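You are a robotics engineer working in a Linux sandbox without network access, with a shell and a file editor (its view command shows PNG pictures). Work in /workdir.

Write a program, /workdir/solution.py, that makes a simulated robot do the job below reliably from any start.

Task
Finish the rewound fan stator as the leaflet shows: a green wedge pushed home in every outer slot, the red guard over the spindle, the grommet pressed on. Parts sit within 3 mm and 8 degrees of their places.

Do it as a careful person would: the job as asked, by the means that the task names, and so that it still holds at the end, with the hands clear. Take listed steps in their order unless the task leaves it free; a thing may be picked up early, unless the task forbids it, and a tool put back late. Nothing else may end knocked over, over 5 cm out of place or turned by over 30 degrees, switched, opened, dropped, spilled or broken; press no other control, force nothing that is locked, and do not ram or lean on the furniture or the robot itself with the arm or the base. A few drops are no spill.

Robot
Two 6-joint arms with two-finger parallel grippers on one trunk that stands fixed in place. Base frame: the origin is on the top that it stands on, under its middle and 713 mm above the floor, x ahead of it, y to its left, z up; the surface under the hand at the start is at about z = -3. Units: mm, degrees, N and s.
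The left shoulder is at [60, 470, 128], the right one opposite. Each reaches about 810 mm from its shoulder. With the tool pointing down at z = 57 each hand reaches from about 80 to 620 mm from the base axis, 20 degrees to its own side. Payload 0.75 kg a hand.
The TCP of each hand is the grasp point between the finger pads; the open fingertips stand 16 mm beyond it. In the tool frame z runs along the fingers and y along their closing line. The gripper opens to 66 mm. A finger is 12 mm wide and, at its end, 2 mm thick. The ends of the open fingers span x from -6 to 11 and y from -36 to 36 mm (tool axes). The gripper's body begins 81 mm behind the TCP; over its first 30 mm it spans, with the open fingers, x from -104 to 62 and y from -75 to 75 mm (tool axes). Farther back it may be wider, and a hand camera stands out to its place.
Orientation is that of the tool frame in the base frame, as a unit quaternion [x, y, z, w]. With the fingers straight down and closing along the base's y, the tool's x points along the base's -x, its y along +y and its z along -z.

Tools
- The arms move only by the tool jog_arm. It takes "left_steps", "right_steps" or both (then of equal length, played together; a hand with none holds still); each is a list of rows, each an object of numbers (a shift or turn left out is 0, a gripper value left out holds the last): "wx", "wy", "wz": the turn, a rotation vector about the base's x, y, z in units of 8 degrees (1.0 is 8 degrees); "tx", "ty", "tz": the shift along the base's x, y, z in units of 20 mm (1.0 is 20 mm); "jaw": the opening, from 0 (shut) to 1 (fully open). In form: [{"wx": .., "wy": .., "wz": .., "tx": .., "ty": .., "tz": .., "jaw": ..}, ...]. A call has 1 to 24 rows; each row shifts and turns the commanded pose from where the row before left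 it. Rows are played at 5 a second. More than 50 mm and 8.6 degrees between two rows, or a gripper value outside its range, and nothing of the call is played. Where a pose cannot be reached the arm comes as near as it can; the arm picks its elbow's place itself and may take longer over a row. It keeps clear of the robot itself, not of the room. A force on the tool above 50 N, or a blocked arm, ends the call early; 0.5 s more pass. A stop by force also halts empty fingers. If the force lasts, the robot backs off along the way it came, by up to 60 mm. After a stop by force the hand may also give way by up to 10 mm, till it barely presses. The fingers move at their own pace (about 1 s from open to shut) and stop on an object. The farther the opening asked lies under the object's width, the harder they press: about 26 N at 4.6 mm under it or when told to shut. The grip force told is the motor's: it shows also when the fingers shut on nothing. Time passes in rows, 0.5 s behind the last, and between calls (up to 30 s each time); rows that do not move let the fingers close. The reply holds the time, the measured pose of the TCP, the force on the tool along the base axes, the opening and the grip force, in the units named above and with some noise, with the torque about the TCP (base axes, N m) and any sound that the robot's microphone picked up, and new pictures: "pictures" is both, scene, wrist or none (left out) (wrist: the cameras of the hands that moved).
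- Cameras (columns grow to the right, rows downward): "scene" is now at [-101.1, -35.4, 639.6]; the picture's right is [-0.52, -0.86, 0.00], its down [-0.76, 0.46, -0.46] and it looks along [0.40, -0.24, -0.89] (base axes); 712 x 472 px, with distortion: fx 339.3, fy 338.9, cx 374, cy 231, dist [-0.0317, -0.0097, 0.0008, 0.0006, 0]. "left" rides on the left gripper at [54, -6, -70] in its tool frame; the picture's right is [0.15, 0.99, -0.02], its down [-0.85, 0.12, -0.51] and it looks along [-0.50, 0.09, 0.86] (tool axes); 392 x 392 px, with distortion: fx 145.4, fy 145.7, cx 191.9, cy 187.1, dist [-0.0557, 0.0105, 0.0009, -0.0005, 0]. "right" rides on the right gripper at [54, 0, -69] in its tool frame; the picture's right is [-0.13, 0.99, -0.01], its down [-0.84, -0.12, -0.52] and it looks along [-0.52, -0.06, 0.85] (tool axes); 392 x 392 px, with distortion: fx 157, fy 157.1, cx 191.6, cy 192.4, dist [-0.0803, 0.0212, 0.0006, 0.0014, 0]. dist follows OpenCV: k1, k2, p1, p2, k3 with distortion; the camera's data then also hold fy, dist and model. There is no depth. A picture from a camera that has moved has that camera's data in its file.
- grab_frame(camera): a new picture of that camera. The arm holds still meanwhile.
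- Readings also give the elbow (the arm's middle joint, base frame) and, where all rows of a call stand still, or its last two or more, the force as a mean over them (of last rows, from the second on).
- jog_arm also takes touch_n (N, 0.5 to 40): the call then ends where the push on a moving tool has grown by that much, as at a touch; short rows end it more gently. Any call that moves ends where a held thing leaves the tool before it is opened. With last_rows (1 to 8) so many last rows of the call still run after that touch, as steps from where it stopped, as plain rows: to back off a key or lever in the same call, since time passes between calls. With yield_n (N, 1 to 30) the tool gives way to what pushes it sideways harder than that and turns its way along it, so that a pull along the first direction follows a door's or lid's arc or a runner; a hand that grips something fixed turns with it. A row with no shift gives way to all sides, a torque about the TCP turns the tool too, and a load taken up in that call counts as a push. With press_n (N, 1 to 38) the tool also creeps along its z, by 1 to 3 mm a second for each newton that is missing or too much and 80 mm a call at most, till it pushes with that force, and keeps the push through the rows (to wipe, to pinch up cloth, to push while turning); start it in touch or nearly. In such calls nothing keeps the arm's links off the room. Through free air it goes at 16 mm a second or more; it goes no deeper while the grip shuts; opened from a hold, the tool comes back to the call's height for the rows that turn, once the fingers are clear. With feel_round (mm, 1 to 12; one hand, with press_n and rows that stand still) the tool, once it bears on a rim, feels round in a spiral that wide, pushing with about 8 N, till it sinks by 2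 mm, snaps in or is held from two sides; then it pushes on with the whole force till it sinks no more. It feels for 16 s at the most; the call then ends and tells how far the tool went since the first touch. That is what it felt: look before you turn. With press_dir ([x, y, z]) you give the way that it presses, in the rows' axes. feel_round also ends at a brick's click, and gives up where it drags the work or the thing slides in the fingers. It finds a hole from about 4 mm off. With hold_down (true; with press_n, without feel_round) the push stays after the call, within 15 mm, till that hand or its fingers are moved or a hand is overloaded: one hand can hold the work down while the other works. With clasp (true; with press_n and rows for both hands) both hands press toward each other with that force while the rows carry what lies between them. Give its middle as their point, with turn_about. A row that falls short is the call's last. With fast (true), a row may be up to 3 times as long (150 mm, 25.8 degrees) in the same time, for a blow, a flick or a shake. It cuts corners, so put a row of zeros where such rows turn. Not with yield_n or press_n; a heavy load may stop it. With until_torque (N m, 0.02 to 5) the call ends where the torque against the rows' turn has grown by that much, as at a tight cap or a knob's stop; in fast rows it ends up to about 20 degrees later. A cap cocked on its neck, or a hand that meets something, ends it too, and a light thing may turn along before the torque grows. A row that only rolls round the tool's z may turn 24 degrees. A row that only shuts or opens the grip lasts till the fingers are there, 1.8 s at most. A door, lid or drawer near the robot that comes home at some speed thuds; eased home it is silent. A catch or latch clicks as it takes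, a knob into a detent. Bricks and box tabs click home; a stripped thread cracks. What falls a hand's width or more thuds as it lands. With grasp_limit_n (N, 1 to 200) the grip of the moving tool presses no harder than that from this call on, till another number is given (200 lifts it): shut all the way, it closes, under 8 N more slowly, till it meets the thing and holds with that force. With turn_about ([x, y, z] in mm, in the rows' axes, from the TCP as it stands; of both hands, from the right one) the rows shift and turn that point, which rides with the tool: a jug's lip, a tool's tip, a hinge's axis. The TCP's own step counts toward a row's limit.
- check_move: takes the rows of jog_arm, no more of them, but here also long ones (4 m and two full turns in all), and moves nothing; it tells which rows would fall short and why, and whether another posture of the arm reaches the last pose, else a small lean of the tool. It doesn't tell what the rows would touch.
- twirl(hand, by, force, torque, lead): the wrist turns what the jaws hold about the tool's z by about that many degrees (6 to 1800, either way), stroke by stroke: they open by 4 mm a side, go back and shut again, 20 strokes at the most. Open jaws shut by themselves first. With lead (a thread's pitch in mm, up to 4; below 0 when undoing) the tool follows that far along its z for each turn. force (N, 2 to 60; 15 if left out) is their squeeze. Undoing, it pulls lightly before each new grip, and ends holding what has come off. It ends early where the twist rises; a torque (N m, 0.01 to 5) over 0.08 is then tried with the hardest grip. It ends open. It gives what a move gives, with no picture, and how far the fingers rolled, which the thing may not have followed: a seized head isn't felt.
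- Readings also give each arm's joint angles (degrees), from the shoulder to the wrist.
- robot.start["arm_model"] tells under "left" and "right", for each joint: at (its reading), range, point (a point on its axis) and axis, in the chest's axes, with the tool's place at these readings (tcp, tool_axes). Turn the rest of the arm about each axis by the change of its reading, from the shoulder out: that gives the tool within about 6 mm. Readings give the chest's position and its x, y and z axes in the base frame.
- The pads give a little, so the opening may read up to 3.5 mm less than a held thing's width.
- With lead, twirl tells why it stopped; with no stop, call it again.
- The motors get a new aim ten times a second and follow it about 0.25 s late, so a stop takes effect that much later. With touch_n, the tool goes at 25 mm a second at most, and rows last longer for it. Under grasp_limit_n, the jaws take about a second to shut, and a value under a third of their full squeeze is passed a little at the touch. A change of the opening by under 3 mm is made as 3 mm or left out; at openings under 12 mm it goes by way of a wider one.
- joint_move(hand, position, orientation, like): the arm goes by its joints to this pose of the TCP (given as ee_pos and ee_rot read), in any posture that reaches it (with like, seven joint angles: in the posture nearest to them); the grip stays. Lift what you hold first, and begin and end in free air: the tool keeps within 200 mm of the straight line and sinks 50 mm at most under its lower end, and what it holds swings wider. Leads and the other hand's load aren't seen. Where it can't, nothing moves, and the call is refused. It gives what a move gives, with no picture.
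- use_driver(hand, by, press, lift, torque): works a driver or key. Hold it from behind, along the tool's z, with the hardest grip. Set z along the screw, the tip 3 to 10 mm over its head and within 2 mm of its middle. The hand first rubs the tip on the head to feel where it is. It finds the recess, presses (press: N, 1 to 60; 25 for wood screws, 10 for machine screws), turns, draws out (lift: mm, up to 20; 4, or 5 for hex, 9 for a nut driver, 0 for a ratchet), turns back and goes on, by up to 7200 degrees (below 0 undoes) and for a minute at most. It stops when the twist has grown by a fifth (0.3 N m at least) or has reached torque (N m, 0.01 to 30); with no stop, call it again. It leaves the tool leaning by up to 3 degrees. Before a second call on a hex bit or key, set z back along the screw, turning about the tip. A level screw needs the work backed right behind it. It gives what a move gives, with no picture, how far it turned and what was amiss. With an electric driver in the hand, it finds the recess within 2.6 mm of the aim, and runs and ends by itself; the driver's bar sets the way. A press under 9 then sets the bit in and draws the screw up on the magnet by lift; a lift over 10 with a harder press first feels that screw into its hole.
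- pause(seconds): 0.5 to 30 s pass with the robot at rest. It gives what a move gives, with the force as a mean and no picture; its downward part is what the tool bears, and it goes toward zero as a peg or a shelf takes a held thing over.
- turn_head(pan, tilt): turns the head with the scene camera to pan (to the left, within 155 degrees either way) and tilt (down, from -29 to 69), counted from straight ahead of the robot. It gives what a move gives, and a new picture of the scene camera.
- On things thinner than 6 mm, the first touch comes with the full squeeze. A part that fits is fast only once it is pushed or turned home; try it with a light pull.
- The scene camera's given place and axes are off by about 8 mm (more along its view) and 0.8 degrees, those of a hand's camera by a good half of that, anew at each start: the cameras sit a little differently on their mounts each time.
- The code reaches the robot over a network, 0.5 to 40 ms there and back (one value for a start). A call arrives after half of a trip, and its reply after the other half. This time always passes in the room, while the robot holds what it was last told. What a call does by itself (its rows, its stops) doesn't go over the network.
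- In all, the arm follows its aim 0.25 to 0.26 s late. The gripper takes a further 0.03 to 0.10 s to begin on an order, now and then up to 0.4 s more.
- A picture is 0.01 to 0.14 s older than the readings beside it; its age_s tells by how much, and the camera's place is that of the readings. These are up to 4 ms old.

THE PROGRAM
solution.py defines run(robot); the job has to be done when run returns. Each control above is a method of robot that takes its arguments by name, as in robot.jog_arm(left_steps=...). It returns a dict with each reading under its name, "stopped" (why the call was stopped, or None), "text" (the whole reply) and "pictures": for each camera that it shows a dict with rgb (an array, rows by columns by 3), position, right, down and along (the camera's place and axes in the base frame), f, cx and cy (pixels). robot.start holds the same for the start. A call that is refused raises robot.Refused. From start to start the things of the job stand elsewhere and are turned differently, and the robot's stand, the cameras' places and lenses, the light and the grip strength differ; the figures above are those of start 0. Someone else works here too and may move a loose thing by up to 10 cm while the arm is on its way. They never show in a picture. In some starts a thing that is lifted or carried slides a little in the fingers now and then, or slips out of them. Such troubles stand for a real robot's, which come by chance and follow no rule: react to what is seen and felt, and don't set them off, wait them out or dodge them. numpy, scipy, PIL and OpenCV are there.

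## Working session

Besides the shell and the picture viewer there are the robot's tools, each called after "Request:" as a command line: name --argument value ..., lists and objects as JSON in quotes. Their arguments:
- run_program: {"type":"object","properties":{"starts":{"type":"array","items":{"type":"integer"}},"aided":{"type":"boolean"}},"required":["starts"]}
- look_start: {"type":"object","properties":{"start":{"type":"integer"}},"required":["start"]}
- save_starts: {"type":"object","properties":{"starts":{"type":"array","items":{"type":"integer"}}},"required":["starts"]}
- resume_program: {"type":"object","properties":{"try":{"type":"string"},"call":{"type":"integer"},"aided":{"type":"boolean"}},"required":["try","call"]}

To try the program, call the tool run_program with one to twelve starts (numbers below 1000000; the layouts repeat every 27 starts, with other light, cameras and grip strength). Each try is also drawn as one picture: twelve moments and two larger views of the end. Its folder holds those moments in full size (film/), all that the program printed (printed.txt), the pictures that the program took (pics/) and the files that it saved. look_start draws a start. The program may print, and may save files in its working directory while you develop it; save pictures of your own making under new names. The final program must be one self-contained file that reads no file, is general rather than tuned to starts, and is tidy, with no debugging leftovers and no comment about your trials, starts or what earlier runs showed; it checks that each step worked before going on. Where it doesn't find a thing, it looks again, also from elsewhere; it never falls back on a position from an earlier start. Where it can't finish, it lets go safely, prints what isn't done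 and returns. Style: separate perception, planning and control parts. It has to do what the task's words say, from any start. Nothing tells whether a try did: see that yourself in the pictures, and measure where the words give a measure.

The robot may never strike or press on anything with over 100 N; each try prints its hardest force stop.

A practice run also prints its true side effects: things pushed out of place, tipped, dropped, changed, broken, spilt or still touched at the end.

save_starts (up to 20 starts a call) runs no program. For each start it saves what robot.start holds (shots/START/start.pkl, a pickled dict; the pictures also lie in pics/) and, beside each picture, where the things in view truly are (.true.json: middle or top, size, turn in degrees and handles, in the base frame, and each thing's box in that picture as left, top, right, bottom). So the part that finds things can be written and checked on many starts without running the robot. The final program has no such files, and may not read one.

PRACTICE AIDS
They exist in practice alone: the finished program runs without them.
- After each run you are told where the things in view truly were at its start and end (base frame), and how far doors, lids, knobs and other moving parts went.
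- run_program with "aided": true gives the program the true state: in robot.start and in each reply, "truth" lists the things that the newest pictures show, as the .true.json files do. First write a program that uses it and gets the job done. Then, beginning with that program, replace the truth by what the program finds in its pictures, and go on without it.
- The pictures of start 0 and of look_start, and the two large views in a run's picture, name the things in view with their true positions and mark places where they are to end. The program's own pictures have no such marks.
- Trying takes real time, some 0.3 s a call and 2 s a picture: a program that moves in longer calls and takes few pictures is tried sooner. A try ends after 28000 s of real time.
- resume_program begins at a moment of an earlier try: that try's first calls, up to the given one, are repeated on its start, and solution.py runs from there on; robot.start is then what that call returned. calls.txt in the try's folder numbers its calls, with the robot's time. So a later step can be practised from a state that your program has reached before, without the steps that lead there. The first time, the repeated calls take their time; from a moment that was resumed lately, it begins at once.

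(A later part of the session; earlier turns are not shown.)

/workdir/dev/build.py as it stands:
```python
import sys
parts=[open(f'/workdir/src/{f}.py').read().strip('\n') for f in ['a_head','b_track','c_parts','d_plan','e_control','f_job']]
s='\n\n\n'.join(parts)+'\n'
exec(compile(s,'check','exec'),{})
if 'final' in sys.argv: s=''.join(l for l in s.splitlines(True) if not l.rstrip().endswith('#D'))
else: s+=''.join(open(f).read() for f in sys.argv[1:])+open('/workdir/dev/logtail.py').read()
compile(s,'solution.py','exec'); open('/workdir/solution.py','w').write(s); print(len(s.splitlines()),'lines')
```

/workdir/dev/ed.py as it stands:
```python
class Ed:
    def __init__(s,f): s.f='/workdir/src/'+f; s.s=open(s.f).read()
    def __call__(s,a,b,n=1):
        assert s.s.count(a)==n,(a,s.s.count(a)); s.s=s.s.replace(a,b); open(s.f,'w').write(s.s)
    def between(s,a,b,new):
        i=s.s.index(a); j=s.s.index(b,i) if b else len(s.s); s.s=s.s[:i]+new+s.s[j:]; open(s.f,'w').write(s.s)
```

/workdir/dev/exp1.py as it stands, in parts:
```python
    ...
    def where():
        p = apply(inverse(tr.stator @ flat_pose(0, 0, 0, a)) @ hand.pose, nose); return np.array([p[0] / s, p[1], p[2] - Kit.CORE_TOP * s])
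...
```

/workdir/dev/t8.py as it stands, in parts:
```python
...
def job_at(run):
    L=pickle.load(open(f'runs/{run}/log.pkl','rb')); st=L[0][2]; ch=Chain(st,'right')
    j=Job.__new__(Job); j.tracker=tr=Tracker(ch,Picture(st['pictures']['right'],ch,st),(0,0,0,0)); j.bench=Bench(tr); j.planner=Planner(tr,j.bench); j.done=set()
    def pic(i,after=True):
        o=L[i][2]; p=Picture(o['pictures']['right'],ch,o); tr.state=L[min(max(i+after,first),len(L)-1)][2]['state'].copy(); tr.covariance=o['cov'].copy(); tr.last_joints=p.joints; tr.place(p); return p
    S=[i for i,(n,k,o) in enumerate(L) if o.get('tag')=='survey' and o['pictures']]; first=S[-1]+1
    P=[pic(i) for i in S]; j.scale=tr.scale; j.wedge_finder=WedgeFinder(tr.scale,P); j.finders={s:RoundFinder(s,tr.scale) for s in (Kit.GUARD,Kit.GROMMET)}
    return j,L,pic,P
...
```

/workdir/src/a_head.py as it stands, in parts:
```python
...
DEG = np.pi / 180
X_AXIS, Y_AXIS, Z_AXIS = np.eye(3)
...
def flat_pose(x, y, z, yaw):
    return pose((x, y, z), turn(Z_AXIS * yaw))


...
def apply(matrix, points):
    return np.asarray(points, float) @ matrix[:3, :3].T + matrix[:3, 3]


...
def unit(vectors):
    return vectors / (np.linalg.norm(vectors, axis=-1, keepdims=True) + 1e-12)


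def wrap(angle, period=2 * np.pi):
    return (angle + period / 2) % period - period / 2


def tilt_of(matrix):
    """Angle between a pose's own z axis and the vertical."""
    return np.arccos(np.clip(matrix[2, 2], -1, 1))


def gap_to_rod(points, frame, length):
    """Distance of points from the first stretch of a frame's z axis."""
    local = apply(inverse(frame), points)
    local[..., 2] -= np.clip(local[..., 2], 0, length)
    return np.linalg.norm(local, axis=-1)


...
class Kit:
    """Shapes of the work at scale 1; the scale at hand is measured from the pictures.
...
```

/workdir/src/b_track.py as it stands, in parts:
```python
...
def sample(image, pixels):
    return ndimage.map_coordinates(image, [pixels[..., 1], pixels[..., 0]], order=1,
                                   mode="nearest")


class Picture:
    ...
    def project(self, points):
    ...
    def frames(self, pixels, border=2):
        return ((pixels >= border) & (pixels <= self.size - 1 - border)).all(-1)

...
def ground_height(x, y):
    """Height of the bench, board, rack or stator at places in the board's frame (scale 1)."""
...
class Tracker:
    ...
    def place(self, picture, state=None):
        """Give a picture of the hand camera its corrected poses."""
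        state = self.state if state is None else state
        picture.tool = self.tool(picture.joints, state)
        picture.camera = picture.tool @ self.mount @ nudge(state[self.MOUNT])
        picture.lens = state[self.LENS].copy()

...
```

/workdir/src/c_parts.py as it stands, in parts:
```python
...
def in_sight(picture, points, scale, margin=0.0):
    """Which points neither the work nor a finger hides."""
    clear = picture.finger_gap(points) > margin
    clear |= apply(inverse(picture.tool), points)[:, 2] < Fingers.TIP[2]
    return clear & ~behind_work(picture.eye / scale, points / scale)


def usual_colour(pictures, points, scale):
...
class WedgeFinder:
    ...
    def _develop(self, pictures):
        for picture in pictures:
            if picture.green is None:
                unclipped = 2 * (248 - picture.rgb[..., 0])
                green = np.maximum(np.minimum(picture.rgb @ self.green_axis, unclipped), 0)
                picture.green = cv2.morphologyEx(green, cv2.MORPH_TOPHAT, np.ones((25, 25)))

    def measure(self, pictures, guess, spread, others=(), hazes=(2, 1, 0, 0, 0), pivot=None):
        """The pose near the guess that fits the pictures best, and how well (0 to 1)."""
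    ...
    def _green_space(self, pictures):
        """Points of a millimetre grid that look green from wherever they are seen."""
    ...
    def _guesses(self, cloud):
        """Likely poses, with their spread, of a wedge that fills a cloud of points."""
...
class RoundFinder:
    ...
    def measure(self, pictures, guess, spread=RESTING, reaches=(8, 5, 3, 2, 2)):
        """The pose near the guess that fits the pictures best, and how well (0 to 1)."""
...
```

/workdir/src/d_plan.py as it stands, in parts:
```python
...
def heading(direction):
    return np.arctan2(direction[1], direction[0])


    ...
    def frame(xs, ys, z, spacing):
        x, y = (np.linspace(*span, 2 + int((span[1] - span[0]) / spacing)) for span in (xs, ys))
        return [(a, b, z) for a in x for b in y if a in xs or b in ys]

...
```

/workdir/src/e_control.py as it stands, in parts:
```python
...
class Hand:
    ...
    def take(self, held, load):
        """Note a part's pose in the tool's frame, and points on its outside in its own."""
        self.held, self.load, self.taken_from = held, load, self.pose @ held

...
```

```bash
cd /workdir && cat > /tmp/e.py <<'E'
exec(open('dev/ed.py').read()); e=Ed('c_parts.py')
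e.between('def usual_colour','class WedgeSkin','''def usual_colour(pictures, points, scale):
    """Hue of a surface, taken from where it is not overexposed."""
    colours = []
    for picture in pictures:
        pixels = picture.project(points)
        column, row = pixels[picture.frames(pixels) & in_sight(picture, points, scale, 3)].astype(int).T
        colours.append(picture.rgb[row, column])
    colours = np.vstack(colours)
    return np.median(unit(colours[colours.max(1) <= max(235, np.percentile(colours.max(1), 1))]), 0)


''')
e('''        spots = np.array([(x + along, y, 0.5) for x, y in Kit.RACKS for along in (-16, 16)])
        white = usual_colour(pictures, (spots + Z_AXIS * Kit.RACK_TOP) * scale, scale)
        wood = usual_colour(pictures, spots * (1, 2.8, 1) * scale, scale)''','''        spots = np.array([(x + along, y + across, 0.5) for x, y in Kit.RACKS
                          for along in range(-38, 39, 4) for across in (-6, 6)])
        white = usual_colour(pictures, (spots + Z_AXIS * Kit.RACK_TOP) * scale, scale)
        wood = usual_colour(pictures, (spots + Y_AXIS * 35 * np.sign(spots)) * scale, scale)''')
e('''        """Points of a millimetre grid that look green from wherever they are seen."""''','''        """Points of a millimetre grid that look green from wherever they are seen, and how green."""''')
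e('''        points = points[(z > ground_height(x, y)) & (y < 95) & (y > -220) & (np.abs(x) < 380)]
        hits, misses = np.zeros((2, len(points)))
        for picture in pictures:
            pixels = picture.project(points)
            framed = picture.frames(pixels)
            green = framed & (sample(picture.green, pixels) > self.FAINT)
            doubtful = np.flatnonzero(framed & ~green)
            hits += green
            misses[doubtful] += in_sight(picture, points[doubtful], self.scale, 2)
            keep = misses <= 2
            points, hits, misses = points[keep], hits[keep], misses[keep]
        return points[hits >= 3 + 3 * misses]
''','''        ground = ground_height(x, y)
        points = points[(z > ground) & (z < ground + np.where(ground < 0, 12, Kit.WEDGE_LENGTH + 3))
                        & (y < 95) & (y > -220) & (np.abs(x) < 380)]
        hits, misses, total = np.zeros((3, len(points)))
        for picture in pictures:
            pixels = picture.project(points)
            framed = picture.frames(pixels)
            green = framed * sample(picture.green, pixels)
            doubtful = np.flatnonzero(framed & (green <= self.FAINT))
            hits, total = hits + (green > self.FAINT), total + green
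            misses[doubtful] += in_sight(picture, points[doubtful], self.scale, 2)
            points, hits, misses, total = (each[misses <= 2] for each in (points, hits, misses, total))
        sure = hits >= 3 + 3 * misses
        return points[sure], total[sure] / hits[sure]
''')
e.between('    def find_all','class RoundFinder','''    def _clouds(self, pictures, known):
        """Connected green regions apart from the known wedges, the greenest first."""
        points, green = self._green_space(pictures)
        for wedge in known:
            apart = gap_to_rod(points, wedge, self.skin.length + 8) > 5
            points, green = points[apart], green[apart]
        if not len(points):
            return []
        cells = tuple((points - points.min(0)).astype(int).T)
        filled = np.zeros(np.ptp(points, axis=0).astype(int) + 1, bool)
        filled[cells] = True
        labels = ndimage.label(filled, np.ones((3, 3, 3)))[0][cells]
        regions = [labels == label for label in np.flatnonzero(np.bincount(labels) > 60)]
        return [points[region] for region in sorted(regions, key=lambda region: -np.percentile(green[region], 80))]

    def find_all(self, pictures, known=()):
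        """Poses of the wedges that the pictures show, other than the known ones."""
        self._develop(pictures)
        missing = len(Kit.SLOTS) - len(known)
        guesses = [self._guesses(cloud) for cloud in self._clouds(pictures, known)[:missing + 6]]
        rough, found = [options[0][0] for options in guesses[:missing]], []
        for number, options in enumerate(guesses):
            others = [*known, *found, *rough[number + 1:]]
            results = [(*self.measure(pictures, guess, spread, others), spread is self.STANDING)
                       for guess, spread in options]
            wedge, likeness, _ = max(results, key=lambda result: result[1] + 0.05 * result[2])
            say('cloud', round(likeness, 2), wedge[:3, 3], wedge[:3, 2], wedge[:3, 1])  #D
            if likeness > 0.62:
                found.append(wedge)
            if len(found) == missing:
                break
        return found


''')
E
python /tmp/e.py; python dev/build.py; cat > dev/t13.py <<'E'
__name__='x'
exec(open('dev/t8.py').read())
import glob
out=[]
def say(*a): out.append(a)
for run in sorted(r[5:] for p in sys.argv[1:] for r in glob.glob(f'runs/{p}*')):
    if run in('021_start36','021_start41'): continue
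    j,L,pic,P=job_at(run); out.clear(); t=time.time()
    W=j.wedge_finder.find_all(P); lk=[a[1] for a in out]
    T={tuple(t['centre']):t['yaw'] for o in L[:17] for t in o[2].get('truth') or [] if 'green' in t['name']}
    b=[t for o in L[:17] for t in o[2].get('truth') or [] if 'board' in t['name']][0]; B=flat_pose(*b['centre'][:2],0,b['yaw']*DEG)
    C=np.array(list(T))[:,:2]; Y=np.array(list(T.values())); E=[]
    for w in W:
        w=B@w; k=np.linalg.norm(C-w[:2,3],axis=1).argmin(); E.append((np.linalg.norm(C[k]-w[:2,3]),abs(wrap(heading(w[:3,1])-Y[k]*DEG,np.pi))/DEG,tilt_of(w)/DEG))
    print(run,j.wedge_finder.green_axis,len(W),len(lk),'min',sorted(lk)[:3],'mean %.2f'%np.mean(lk),'err',np.max(E,0).round(1),round(time.time()-t))
E
(python dev/t13.py 022 017_start9 017_start26 > /tmp/1.txt & python dev/t13.py 020 021 > /tmp/2.txt; wait); cat /tmp/[12].txt
```

```text
1794 lines
017_start26 [-0.47  1.   -0.62] 12 12 min [0.88, 0.88, 0.91] mean 0.95 err [ 1.8 17.6  0.5] 9
017_start9 [-0.5   1.   -0.54] 12 12 min [0.86, 0.87, 0.89] mean 0.93 err [1.4 8.5 0.4] 8
022_start36 [-0.56  1.   -0.49] 12 12 min [0.9, 0.91, 0.95] mean 0.95 err [1.2 6.1 0.4] 10
022_start41 [-0.38  1.   -0.61] 12 12 min [0.88, 0.9, 0.92] mean 0.94 err [1.2 7.7 0.5] 10
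022_start45 [-0.51  1.   -0.47] 12 12 min [0.8, 0.85, 0.91] mean 0.93 err [1.  7.3 0.5] 9
022_start46 [-0.52  1.   -0.54] 12 12 min [0.74, 0.81, 0.84] mean 0.89 err [ 1.7 10.9  0.7] 9
022_start47 [-0.43  1.   -0.62] 12 12 min [0.94, 0.95, 0.95] mean 0.97 err [1.5 4.4 0.4] 8
022_start48 [-0.44  1.   -0.57] 12 12 min [0.94, 0.94, 0.95] mean 0.96 err [ 1.1 13.9  0.5] 9
022_start49 [-0.58  1.   -0.45] 12 12 min [0.9, 0.92, 0.94] mean 0.96 err [1.  2.2 0.4] 9
022_start50 [-0.39  1.   -0.81] 11 12 min [0.6, 0.63, 0.74] mean 0.85 err [ 1.1 27.7  1.2] 10
022_start51 [-0.54  1.   -0.52] 12 12 min [0.85, 0.9, 0.9] mean 0.94 err [1.1 6.2 0.6] 9
022_start52 [-0.36  1.   -0.65] 12 12 min [0.82, 0.9, 0.91] mean 0.93 err [ 1.8 11.   0.4] 9
022_start53 [-0.39  1.   -0.64] 12 12 min [0.89, 0.89, 0.89] mean 0.95 err [1.9 4.  0.4] 9
022_start55 [-0.48  1.   -0.51] 12 12 min [0.83, 0.85, 0.86] mean 0.93 err [ 1.3 11.2  0.4] 8
020_start30 [-0.47  1.   -0.6 ] 12 12 min [0.88, 0.92, 0.93] mean 0.95 err [1.6 4.  0.5] 9
020_start31 [-0.44  1.   -0.54] 12 12 min [0.93, 0.93, 0.93] mean 0.95 err [1.2 2.8 0.5] 9
020_start33 [-0.67  1.   -0.4 ] 12 12 min [0.82, 0.84, 0.9] mean 0.92 err [1.5 7.7 0.7] 10
020_start34 [-0.52  1.   -0.54] 12 12 min [0.78, 0.81, 0.9] mean 0.90 err [ 1.2 40.2  0.6] 9
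020_start35 [-0.58  1.   -0.47] 12 12 min [0.88, 0.9, 0.95] mean 0.95 err [1.  8.6 0.4] 9
020_start37 [-0.37  1.   -0.55] 12 12 min [0.88, 0.88, 0.91] mean 0.95 err [1.  5.9 0.6] 9
020_start38 [-0.46  1.   -0.52] 12 12 min [0.9, 0.91, 0.91] mean 0.94 err [1.1 5.1 0.5] 8
020_start44 [-0.5   1.   -0.56] 12 12 min [0.72, 0.84, 0.86] mean 0.90 err [ 1.7 44.2  0.4] 9
021_start17 [-0.42  1.   -0.59] 12 12 min [0.9, 0.91, 0.93] mean 0.96 err [1.7 5.5 0.6] 10
021_start32 [-0.52  1.   -0.47] 12 12 min [0.88, 0.91, 0.92] mean 0.95 err [1.3 7.6 0.4] 10
021_start39 [-0.63  1.   -0.46] 12 12 min [0.76, 0.76, 0.8] mean 0.88 err [ 1.9 44.7  0.4] 9
021_start4 [-0.5   1.   -0.48] 12 12 min [0.89, 0.92, 0.95] mean 0.95 err [1.3 3.9 0.4] 9
021_start40 [-0.35  1.   -0.69] 12 12 min [0.87, 0.88, 0.89] mean 0.92 err [ 1.3 12.5  0.5] 9
021_start42 [-0.52  1.   -0.51] 12 12 min [0.89, 0.89, 0.9] mean 0.94 err [1.4 6.9 0.5] 8
021_start43 [-0.54  1.   -0.55] 12 12 min [0.83, 0.86, 0.87] mean 0.93 err [1.5 7.8 0.6] 8
021_start7 [-0.1  1.  -1.1] 9 18 min [0.0, 0.23, 0.27] mean 0.62 err [84.2 82.4 69.5] 13
```

```bash
cd /workdir && cat > /tmp/x.py <<'E'
__name__='x'
exec(open('dev/t8.py').read())
import glob,os
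for run in sorted(r[5:] for p in ('020','021','022') for r in glob.glob(f'runs/{p}*')):
    if run in('021_start36','021_start41'): continue
    j,L,pic,P=job_at(run); s=j.scale
    def col(points):
        C=[]
        for p in P:
            px=p.project(points); c,r=px[p.frames(px)&in_sight(p,points,s,3)].astype(int).T; C.append(p.rgb[r,c])
        return np.vstack(C)
    spots=np.array([(x+a,y,.5) for x,y in Kit.RACKS for a in(-16,16)])
    W=col((spots+Z_AXIS*Kit.RACK_TOP)*s); wood=col(spots*(1,2.8,1)*s); wd=np.median(unit(wood),0)
    ax=lambda w:(lambda a:a/a[1])(np.cross(w,wd))[[0,2]]
    A=np.vstack([p.rgb[::3,::3].reshape(-1,3) for p in P]); A=A[(A.max(1)<240)&(A.min(1)>130)]
    a0=np.cross(np.ones(3),wd); a0/=a0[1]; r=(A@a0)/A[:,2]; m=A[np.argsort(r)[len(r)//2]]
    print(run,np.median(W,0).round(),np.median(wood,0).round(),'old',ax(np.median(unit(W),0)),'world',ax(np.median(unit(A),0)),len(A))
E
python /tmp/x.py 2>/dev/null
```

```text
020_start30 [242. 246. 222.] [188. 150. 104.] old [-0.48 -0.58] world [-0.47 -0.59] 30319
020_start31 [221. 225. 239.] [182. 139. 109.] old [-0.44 -0.54] world [-0.43 -0.56] 32178
020_start33 [201. 210. 183.] [144. 122.  65.] old [-0.66 -0.41] world [-0.68 -0.37] 29860
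020_start34 [249. 248. 235.] [198. 160. 107.] old [-0.57 -0.45] world [-0.54 -0.49] 27666
020_start35 [241. 239. 210.] [189. 150.  84.] old [-0.58 -0.47] world [-0.61 -0.41] 20852
020_start37 [202. 173. 177.] [188. 119.  91.] old [-0.38 -0.54] world [-0.36 -0.58] 27238
020_start38 [240. 237. 241.] [191. 144. 106.] old [-0.45 -0.54] world [-0.46 -0.52] 37889
020_start44 [255. 235. 193.] [196. 141.  78.] old [-0.48 -0.6 ] world [-0.56 -0.38] 13397
021_start17 [229. 227. 222.] [185. 147. 119.] old [-0.42 -0.59] world [-0.41 -0.6 ] 27613
021_start32 [247. 242. 238.] [221. 170. 117.] old [-0.52 -0.47] world [-0.55 -0.41] 25437
021_start39 [246. 254. 251.] [192. 175. 117.] old [-0.74 -0.29] world [-0.67 -0.41] 30907
021_start4 [241. 226. 223.] [188. 137.  91.] old [-0.5  -0.48] world [-0.5  -0.47] 28161
021_start40 [255. 255. 254.] [235. 166. 120.] old [-0.4 -0.6] world [-0.46 -0.49] 32230
021_start42 [221. 226. 220.] [169. 138. 100.] old [-0.51 -0.52] world [-0.53 -0.49] 27015
021_start43 [254. 254. 253.] [201. 174. 119.] old [-0.66 -0.35] world [-0.58 -0.47] 26820
021_start7 [255. 255. 255.] [254. 204. 164.] old [-0.45 -0.55] world [-0.51 -0.45] 25688
022_start36 [202. 209. 196.] [150. 123.  79.] old [-0.56 -0.49] world [-0.57 -0.48] 26755
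022_start41 [206. 188. 182.] [156. 111.  86.] old [-0.38 -0.61] world [-0.37 -0.61] 23982
022_start45 [254. 241. 244.] [208. 157. 109.] old [-0.52 -0.46] world [-0.53 -0.42] 20680
022_start46 [253. 254. 254.] [240. 194. 129.] old [-0.59 -0.41] world [-0.57 -0.44] 32089
022_start47 [240. 249. 236.] [209. 155. 107.] old [-0.44 -0.6 ] world [-0.45 -0.58] 33358
022_start48 [250. 246. 240.] [195. 143. 102.] old [-0.44 -0.57] world [-0.46 -0.54] 29375
022_start49 [203. 204. 193.] [166. 129.  76.] old [-0.57 -0.46] world [-0.58 -0.44] 30941
022_start50 [248. 255. 254.] [206. 183. 126.] old [-0.68 -0.34] world [-0.58 -0.5 ] 29812
022_start51 [247. 245. 215.] [182. 147.  93.] old [-0.54 -0.53] world [-0.54 -0.52] 24104
022_start52 [254. 246. 249.] [201. 150. 121.] old [-0.38 -0.6 ] world [-0.45 -0.49] 26436
022_start53 [254. 246. 233.] [205. 149. 110.] old [-0.39 -0.64] world [-0.42 -0.59] 19075
022_start55 [220. 213. 215.] [160. 123.  90.] old [-0.48 -0.51] world [-0.48 -0.51] 33321
```

```bash
cd /workdir && cat > /tmp/e.py <<'E'
exec(open('dev/ed.py').read()); e=Ed('c_parts.py')
e.between('def usual_colour','class WedgeSkin','''def green_axis(pictures, scale):
    """Weights of red, green and blue that cancel on wood and on white in this light."""
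    points = scale * np.array([(x + along, 2.8 * y, 0.5) for x, y in Kit.RACKS for along in (-16, 16)])
    wood = []
    for picture in pictures:
        pixels = picture.project(points)
        column, row = pixels[picture.frames(pixels) & in_sight(picture, points, scale, 3)].astype(int).T
        wood.extend(picture.rgb[row, column])
    colours = np.vstack([picture.rgb[::3, ::3].reshape(-1, 3) for picture in pictures])
    colours = colours[colours.max(1) < 240]
    white = colours[colours.min(1) >= np.percentile(colours.min(1), 85)]
    axis = np.cross(np.median(unit(white), 0), np.median(unit(np.array(wood)), 0))
    return (axis / axis[1]).astype(np.float32)


''')
e.between('        spots = np.array([(x + along, y + across','    def _develop','''        self.green_axis = green_axis(pictures, scale)

''')
E
python /tmp/e.py; python dev/build.py
(python dev/t13.py 022 017_start9 017_start26 > /tmp/1.txt & python dev/t13.py 020 021 > /tmp/2.txt; wait); cat /tmp/[12].txt | sed 's/\[-0[^]]*\]//'
```

```text
1793 lines
017_start26  12 12 min [0.88, 0.88, 0.91] mean 0.95 err [ 1.8 17.5  0.5] 9
017_start9  12 12 min [0.86, 0.87, 0.88] mean 0.93 err [1.4 8.1 0.4] 8
022_start36  12 12 min [0.9, 0.91, 0.95] mean 0.95 err [1.2 8.8 0.4] 9
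022_start41  12 12 min [0.88, 0.9, 0.92] mean 0.94 err [1.2 7.5 0.5] 10
022_start45  12 12 min [0.86, 0.87, 0.91] mean 0.93 err [0.8 6.6 0.4] 9
022_start46  12 12 min [0.89, 0.89, 0.92] mean 0.94 err [1.3 8.5 0.7] 11
022_start47  12 12 min [0.95, 0.96, 0.96] mean 0.97 err [1.5 4.8 0.7] 8
022_start48  12 12 min [0.93, 0.94, 0.94] mean 0.95 err [ 1.1 12.6  0.5] 9
022_start49  12 12 min [0.9, 0.92, 0.94] mean 0.95 err [1.  1.8 0.4] 8
022_start50  12 12 min [0.81, 0.85, 0.89] mean 0.93 err [ 0.8 29.2  1.1] 9
022_start51  12 12 min [0.85, 0.9, 0.9] mean 0.94 err [1.1 5.8 0.5] 9
022_start52  12 12 min [0.86, 0.88, 0.88] mean 0.92 err [ 1.2 10.2  0.3] 9
022_start53  12 12 min [0.87, 0.88, 0.89] mean 0.94 err [1.9 2.8 0.5] 8
022_start55  12 12 min [0.83, 0.85, 0.86] mean 0.93 err [ 1.3 11.2  0.5] 8
020_start30  12 12 min [0.88, 0.92, 0.93] mean 0.95 err [1.6 3.9 0.5] 9
020_start31  12 12 min [0.92, 0.93, 0.93] mean 0.95 err [1.3 2.8 0.5] 9
020_start33  12 12 min [0.82, 0.82, 0.88] mean 0.90 err [1.4 7.  0.6] 10
020_start34  12 12 min [0.81, 0.89, 0.91] mean 0.92 err [ 1.2 27.9  0.6] 10
020_start35  8 13 min [0.0, 0.17, 0.2] mean 0.69 err [ 1.  10.1  0.6] 15
020_start37  12 12 min [0.88, 0.89, 0.91] mean 0.95 err [1.1 6.7 0.6] 9
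020_start38  12 12 min [0.89, 0.91, 0.91] mean 0.94 err [1.1 5.6 0.5] 8
020_start44  12 12 min [0.76, 0.82, 0.83] mean 0.88 err [1.4 8.9 0.3] 8
021_start17  12 12 min [0.9, 0.92, 0.93] mean 0.96 err [1.7 5.8 0.7] 9
021_start32  12 12 min [0.83, 0.84, 0.85] mean 0.90 err [1.2 8.2 0.3] 10
021_start39  12 12 min [0.87, 0.88, 0.9] mean 0.93 err [1.5 7.1 0.4] 9
021_start4  12 12 min [0.89, 0.92, 0.95] mean 0.95 err [1.3 5.6 0.3] 9
021_start40  12 12 min [0.86, 0.89, 0.89] mean 0.91 err [1.3 3.9 0.6] 9
021_start42  12 12 min [0.86, 0.87, 0.9] mean 0.94 err [1.4 6.7 0.5] 8
021_start43  12 12 min [0.87, 0.9, 0.9] mean 0.94 err [1.5 6.2 0.7] 8
021_start7  12 12 min [0.85, 0.87, 0.89] mean 0.91 err [1.  8.5 0.6] 9
```

```bash
cd /workdir && cat > /tmp/x.py <<'E'
__name__='x'
exec(open('dev/t8.py').read())
j,L,pic,P=job_at('020_start35'); f=j.wedge_finder; f._develop(P); print(f.green_axis); print([(len(c),c.mean(0).round()) for c in f._clouds(P,[])])
a=[P[2].rgb[...,::-1],np.dstack([P[2].green*8]*3),np.dstack([P[7].green*8]*3)]
cv2.imwrite('/tmp/a.png',np.clip(np.hstack(a),0,255).astype(np.uint8))
E
python /tmp/x.py
```

```text
[-0.61  1.   -0.41]
[(1702, array([198.,  14.,  20.])), (1965, array([180., -22.,  27.])), (1729, array([140., -40.,  20.])), (1983, array([114.,   8.,  21.])), (2164, array([134.,   7.,  20.])), (1851, array([ 89., -14.,  21.])), (1712, array([-111.,   37.,   22.])), (1833, array([-96., -16.,  22.])), (7193, array([-161.,  -22.,   29.])), (6206, array([-162.,   21.,   28.])), (94, array([-194.,  -23.,    4.])), (106, array([191.,  11.,  32.])), (121, array([-128.,   18.,   38.]))]
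```

View /tmp/a.png

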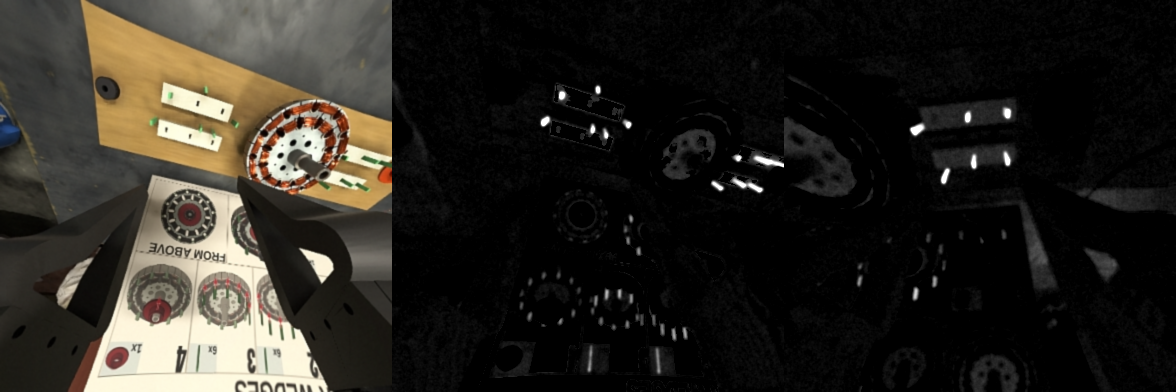

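```bash
cd /workdir && cat > /tmp/e.py <<'E'
exec(open('dev/ed.py').read()); e=Ed('c_parts.py')
e('''        filled = np.zeros(np.ptp(points, axis=0).astype(int) + 1, bool)
        filled[cells] = True
        labels = ndimage.label(filled, np.ones((3, 3, 3)))[0][cells]
        regions = [labels == label for label in np.flatnonzero(np.bincount(labels) > 60)]''','''        space = np.zeros(np.ptp(points, axis=0).astype(int) + 1, np.float32)
        space[cells] = green
        labels = ndimage.label(space > 0.45 * ndimage.maximum_filter(space, 13), np.ones((3, 3, 3)))[0][cells]
        regions = [labels == label for label in np.flatnonzero(np.bincount(labels) > 60) if label]''')
e("Connected green regions apart","The cores of the green regions apart")
E
python /tmp/e.py; python dev/build.py
(python dev/t13.py 022 017_start9 017_start26 > /tmp/1.txt & python dev/t13.py 020 021 > /tmp/2.txt; wait); cat /tmp/[12].txt | sed 's/\[-0[^]]*\]//; s/_start/ /; s/min //; s/mean //; s/  */ /g'
```

```text
1793 lines
017 26 12 12 [0.87, 0.88, 0.91] 0.94 err [ 1.8 18.6 0.5] 9
017 9 12 12 [0.86, 0.87, 0.88] 0.93 err [1.4 8.2 0.4] 8
022 36 12 12 [0.9, 0.91, 0.95] 0.95 err [1.2 8.9 0.4] 9
022 41 12 12 [0.88, 0.9, 0.92] 0.94 err [1.2 7.5 0.5] 10
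022 45 12 12 [0.86, 0.87, 0.91] 0.93 err [0.8 6.6 0.4] 8
022 46 12 12 [0.89, 0.89, 0.92] 0.94 err [1.3 8.5 0.7] 10
022 47 12 12 [0.95, 0.96, 0.96] 0.97 err [1.5 4.8 0.7] 8
022 48 12 12 [0.93, 0.94, 0.94] 0.95 err [ 1.1 12.6 0.5] 8
022 49 12 12 [0.9, 0.92, 0.94] 0.95 err [1. 1.8 0.4] 8
022 50 12 12 [0.81, 0.85, 0.89] 0.93 err [ 0.8 28.3 1.1] 9
022 51 12 12 [0.85, 0.9, 0.9] 0.93 err [1.1 5.8 0.5] 9
022 52 12 12 [0.86, 0.88, 0.88] 0.92 err [ 1.2 10.3 0.3] 9
022 53 12 12 [0.87, 0.88, 0.89] 0.94 err [1.9 2.8 0.5] 9
022 55 12 12 [0.83, 0.85, 0.86] 0.93 err [ 1.3 11.2 0.4] 9
020 30 12 12 [0.88, 0.92, 0.93] 0.95 err [1.6 4. 0.5] 9
020 31 12 12 [0.92, 0.93, 0.93] 0.95 err [1.3 2.8 0.5] 9
020 33 12 12 [0.82, 0.82, 0.88] 0.90 err [1.4 7.3 0.6] 9
020 34 12 12 [0.81, 0.89, 0.91] 0.92 err [ 1.2 27.7 0.6] 9
020 35 11 13 [0.21, 0.56, 0.62] 0.82 err [10.4 75.3 19.5] 14
020 37 12 12 [0.88, 0.89, 0.91] 0.95 err [1.1 6.8 0.6] 8
020 38 12 12 [0.89, 0.91, 0.91] 0.94 err [1.1 5.6 0.5] 8
020 44 12 12 [0.76, 0.82, 0.83] 0.88 err [1.4 8.6 0.3] 8
021 17 12 12 [0.9, 0.92, 0.93] 0.96 err [1.7 5.8 0.7] 9
021 32 12 12 [0.83, 0.84, 0.85] 0.90 err [1.2 8.2 0.3] 8
021 39 12 12 [0.87, 0.88, 0.9] 0.93 err [1.5 7.1 0.4] 9
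021 4 12 12 [0.89, 0.92, 0.95] 0.95 err [1.3 5.6 0.3] 8
021 40 12 12 [0.86, 0.89, 0.89] 0.91 err [1.3 3.8 0.6] 9
021 42 12 12 [0.86, 0.87, 0.9] 0.94 err [1.4 6.7 0.5] 9
021 43 12 12 [0.87, 0.9, 0.9] 0.94 err [1.5 6.2 0.8] 8
021 7 12 12 [0.85, 0.87, 0.89] 0.91 err [1. 8.5 0.6] 9
```

```bash
cd /workdir && cat > /tmp/e.py <<'E'
exec(open('dev/ed.py').read()); e=Ed('c_parts.py')
e.between('        hits, misses, total = np.zeros','    def _guesses','''        hits, misses, pallor = np.zeros((3, len(points)))
        for picture in pictures:
            pixels = picture.project(points)
            framed, strength = picture.frames(pixels), sample(picture.green, pixels)
            green = framed & (strength > self.FAINT)
            hits += green
            pallor[green] += 1 / strength[green]
            misses[framed & ~green] += in_sight(picture, points[framed & ~green], self.scale, 2)
            points, hits, misses, pallor = (each[misses <= 2] for each in (points, hits, misses, pallor))
        sure = hits >= 3 + 3 * misses
        return points[sure], hits[sure] / pallor[sure]

''')
e=Ed('b_track.py')
e('''        due = picture.frames(pixels, 5) & (picture.finger_gap(points) > 1.5 + 0.7 * reach)
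''','''        due = picture.frames(pixels, 5) & (picture.finger_gap(points) > 1.5 + 0.7 * reach) & ~picture.behind_load(points)
''')
e('''        self.green = None
''','''        self.green, self.load = None, np.zeros((0, 3))
''')
e('''    def finger_gap(self, points):''','''    def behind_load(self, points):
        """Which points the part in the hand may hide."""
        if not len(self.load):
            return np.zeros(len(points), bool)
        rays = unit(apply(self.tool, self.load) - self.eye)
        middle = unit(rays.mean(0))
        return unit(points - self.eye) @ middle > (rays @ middle).min()

    def finger_gap(self, points):''')
e=Ed('e_control.py')
e('''        self.held = self.load = self.taken_from = None
''','''        self.held = self.held_outline = self.taken_from = None
''')
e('''    def picture(self):''','''    @property
    def load(self):
        """Points on the outside of the held part, in the tool's frame."""
        return np.zeros((0, 3)) if self.held is None else apply(self.held, self.held_outline)

    def picture(self):''')
e('''        self.tracker.place(picture)
        return picture''','''        picture.load = self.load
        self.tracker.place(picture)
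        return picture''')
e('def take(self, held, load)','def take(self, held, outline)')
e('self.held, self.load, self.taken_from = held, load,','self.held, self.held_outline, self.taken_from = held, outline,')
e('''        load = [] if self.held is None else [apply(self.held, self.load)]
''','')
e('goal, opening, load)','goal, opening, self.load)')
E
python /tmp/e.py; python dev/build.py
(python dev/t13.py 022 017_start9 017_start26 > /tmp/1.txt & python dev/t13.py 020 021 > /tmp/2.txt; wait); cat /tmp/[12].txt | sed 's/\[-0[^]]*\]//; s/_start/ /; s/min //; s/mean //; s/  */ /g' | awk '{printf "%s:%s/%s%s  ",$2,$3,$4,$5}'
```

```text
1806 lines
26:12/12[0.87,  9:12/12[0.86,  36:12/12[0.9,  41:12/12[0.88,  45:12/12[0.86,  46:12/12[0.89,  47:12/12[0.95,  48:12/12[0.93,  49:12/12[0.9,  50:12/12[0.81,  51:12/12[0.85,  52:12/12[0.86,  53:12/12[0.87,  55:12/12[0.83,  30:12/12[0.88,  31:12/12[0.92,  33:12/12[0.82,  34:12/12[0.81,  35:12/12[0.86,  37:12/12[0.88,  38:12/12[0.89,  44:12/12[0.76,  17:12/12[0.9,  32:12/12[0.83,  39:12/12[0.87,  4:12/12[0.89,  40:12/12[0.86,  42:12/12[0.86,  43:12/12[0.87,  7:12/12[0.85,  
```

```bash
cd /workdir && ls -t dev | head -30 | tr '\n' ' '; diff <(sed -n '/^def run(robot)/,/^import pickle as _pickle/p' runs/019_start7/solution.py) /dev/null | head -50; python - <<'E'
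import pickle
L=pickle.load(open('/workdir/runs/019_start7/log.pkl','rb')); print(L[0][2].keys()); print(L[0][2]['arm_model']['right']['range'])
L=pickle.load(open('/workdir/runs/017_start17/log.pkl','rb')); print([t for t in L[475][2]['truth'] if t['tilt']>5], [t for t in L[472][2]['truth'] if t['tilt']>5])
E
```

```text
t13.py surveys held.py t12.py t11.py t10.py t9.py t8.py a13.py exp4.py a12.py a11.py drift.py rows.py tr.py seg.sh sum.py exp3.py show.py build.py off.py logtail.py t7.py t6.py t2.py ed.py m.png t4.py t5.py t3.py 1,42d0
< def run(robot):
<     Job(robot).work()
< 
< def _work(self):
<     r, arm = self.robot, self.arm
<     left = Arm(r, "left"); left.follow(np.linspace(left.joints, self.PARKED, 10))
<     q0 = np.array([65, 38, 48, 0, 94, 20]) * DEG
<     near = np.array([40, -5, 110, 0, 75, -70]) * DEG
<     def go(q, n): arm.send(np.linspace(arm.command, q, n + 1)[1:])
<     def probe(name):
<         arm.send([*np.linspace(arm.command, q0 - 2 * DEG, 4)[1:], *np.linspace(q0 - 2 * DEG, q0 + 1.5 * DEG, 9)]); a = arm.command - arm.joints
<         go(q0 - 2 * DEG, 8); b = arm.command - arm.joints
<         go(q0, 3)
<         say(f'{name:10}', (a + b) / 2 / DEG, (a - b) / 2 / DEG)
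<     arm.pin_command(); go(q0, 12); probe('first'); probe('again')
<     for _ in range(3): arm.pin_command(); probe('pin')
<     T = arm.chain.forward(q0)
<     for _ in range(2):
<         for k in range(1, 16): go(arm.chain.solve(raised(T, -1.5 * k), q0), 3)
<         go(q0, 3); probe('small')
<     arm.pin_command(); probe('pin')
<     for _ in range(3): go(near, 14); go(q0, 14); probe('travel')
<     arm.pin_command(); probe('pin')
<     for _ in range(2):
<         for k in range(6): go(q0 + np.eye(6)[1] * 1.2 * DEG, 1); go(q0, 4)
<         probe('bigrows')
<     arm.pin_command(); probe('pin')
<     for k in (0, 12, 0, 7): arm.send([], opening=k, rests=4, grasp_limit_n=200)
<     probe('jaws')
<     go(near, 14); arm.pin_command(); go(q0, 14); probe('pin near')
<     go(near, 14); arm.pin_command(); go(q0, 14); probe('pin near')
< Job.work = _work
< 
< 
< import pickle as _pickle
< def run(robot):
<     np.set_printoptions(precision=2, suppress=True, linewidth=200, legacy='1.25')
<     r = _Log(robot); _LOG[:] = [r]
<     try:
<         _run(r)
<     finally:
<         _pickle.dump(r.items, open('log.pkl', 'wb'))
dict_keys(['stopped', 'text', 'time_s', 'left_ee_pos', 'left_ee_rot', 'left_wrist_force', 'left_ft_torque', 'left_opening', 'left_grip_force', 'left_joint angles', 'left_elbow', 'right_ee_pos', 'right_ee_rot', 'right_wrist_force', 'right_ft_torque', 'right_opening', 'right_grip_force', 'right_joint angles', 'right_elbow', 'chest position', 'chest axes', 'head pan, tilt', 'truth', 'pictures', 'arm_model'])
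[[-175.0, 175.0], [-104.0, 70.0], [0.0, 0.0], [2.0, 178.0], [-175.0, 175.0], [-105.0, 126.0], [-175.0, 175.0]]
[{'name': 'green slot wedge', 'centre': [253.0, 101.0, 2.0], 'size': [2.0, 6.0, 32.0], 'yaw': 25.0, 'tilt': 90, 'foot_top_z': [1.0, 4.0]}, {'name': 'green slot wedge', 'centre': [208.0, 124.0, 2.0], 'size': [2.0, 6.0, 32.0], 'yaw': -152.0, 'tilt': 90, 'foot_top_z': [1.0, 4.0]}] [{'name': 'green slot wedge', 'centre': [253.0, 101.0, 2.0], 'size': [2.0, 6.0, 32.0], 'yaw': 25.0, 'tilt': 90, 'foot_top_z': [1.0, 4.0]}, {'name': 'green slot wedge', 'centre': [208.0, 124.0, 2.0], 'size': [2.0, 6.0, 32.0], 'yaw': -152.0, 'tilt': 90, 'foot_top_z': [1.0, 4.0]}]
```

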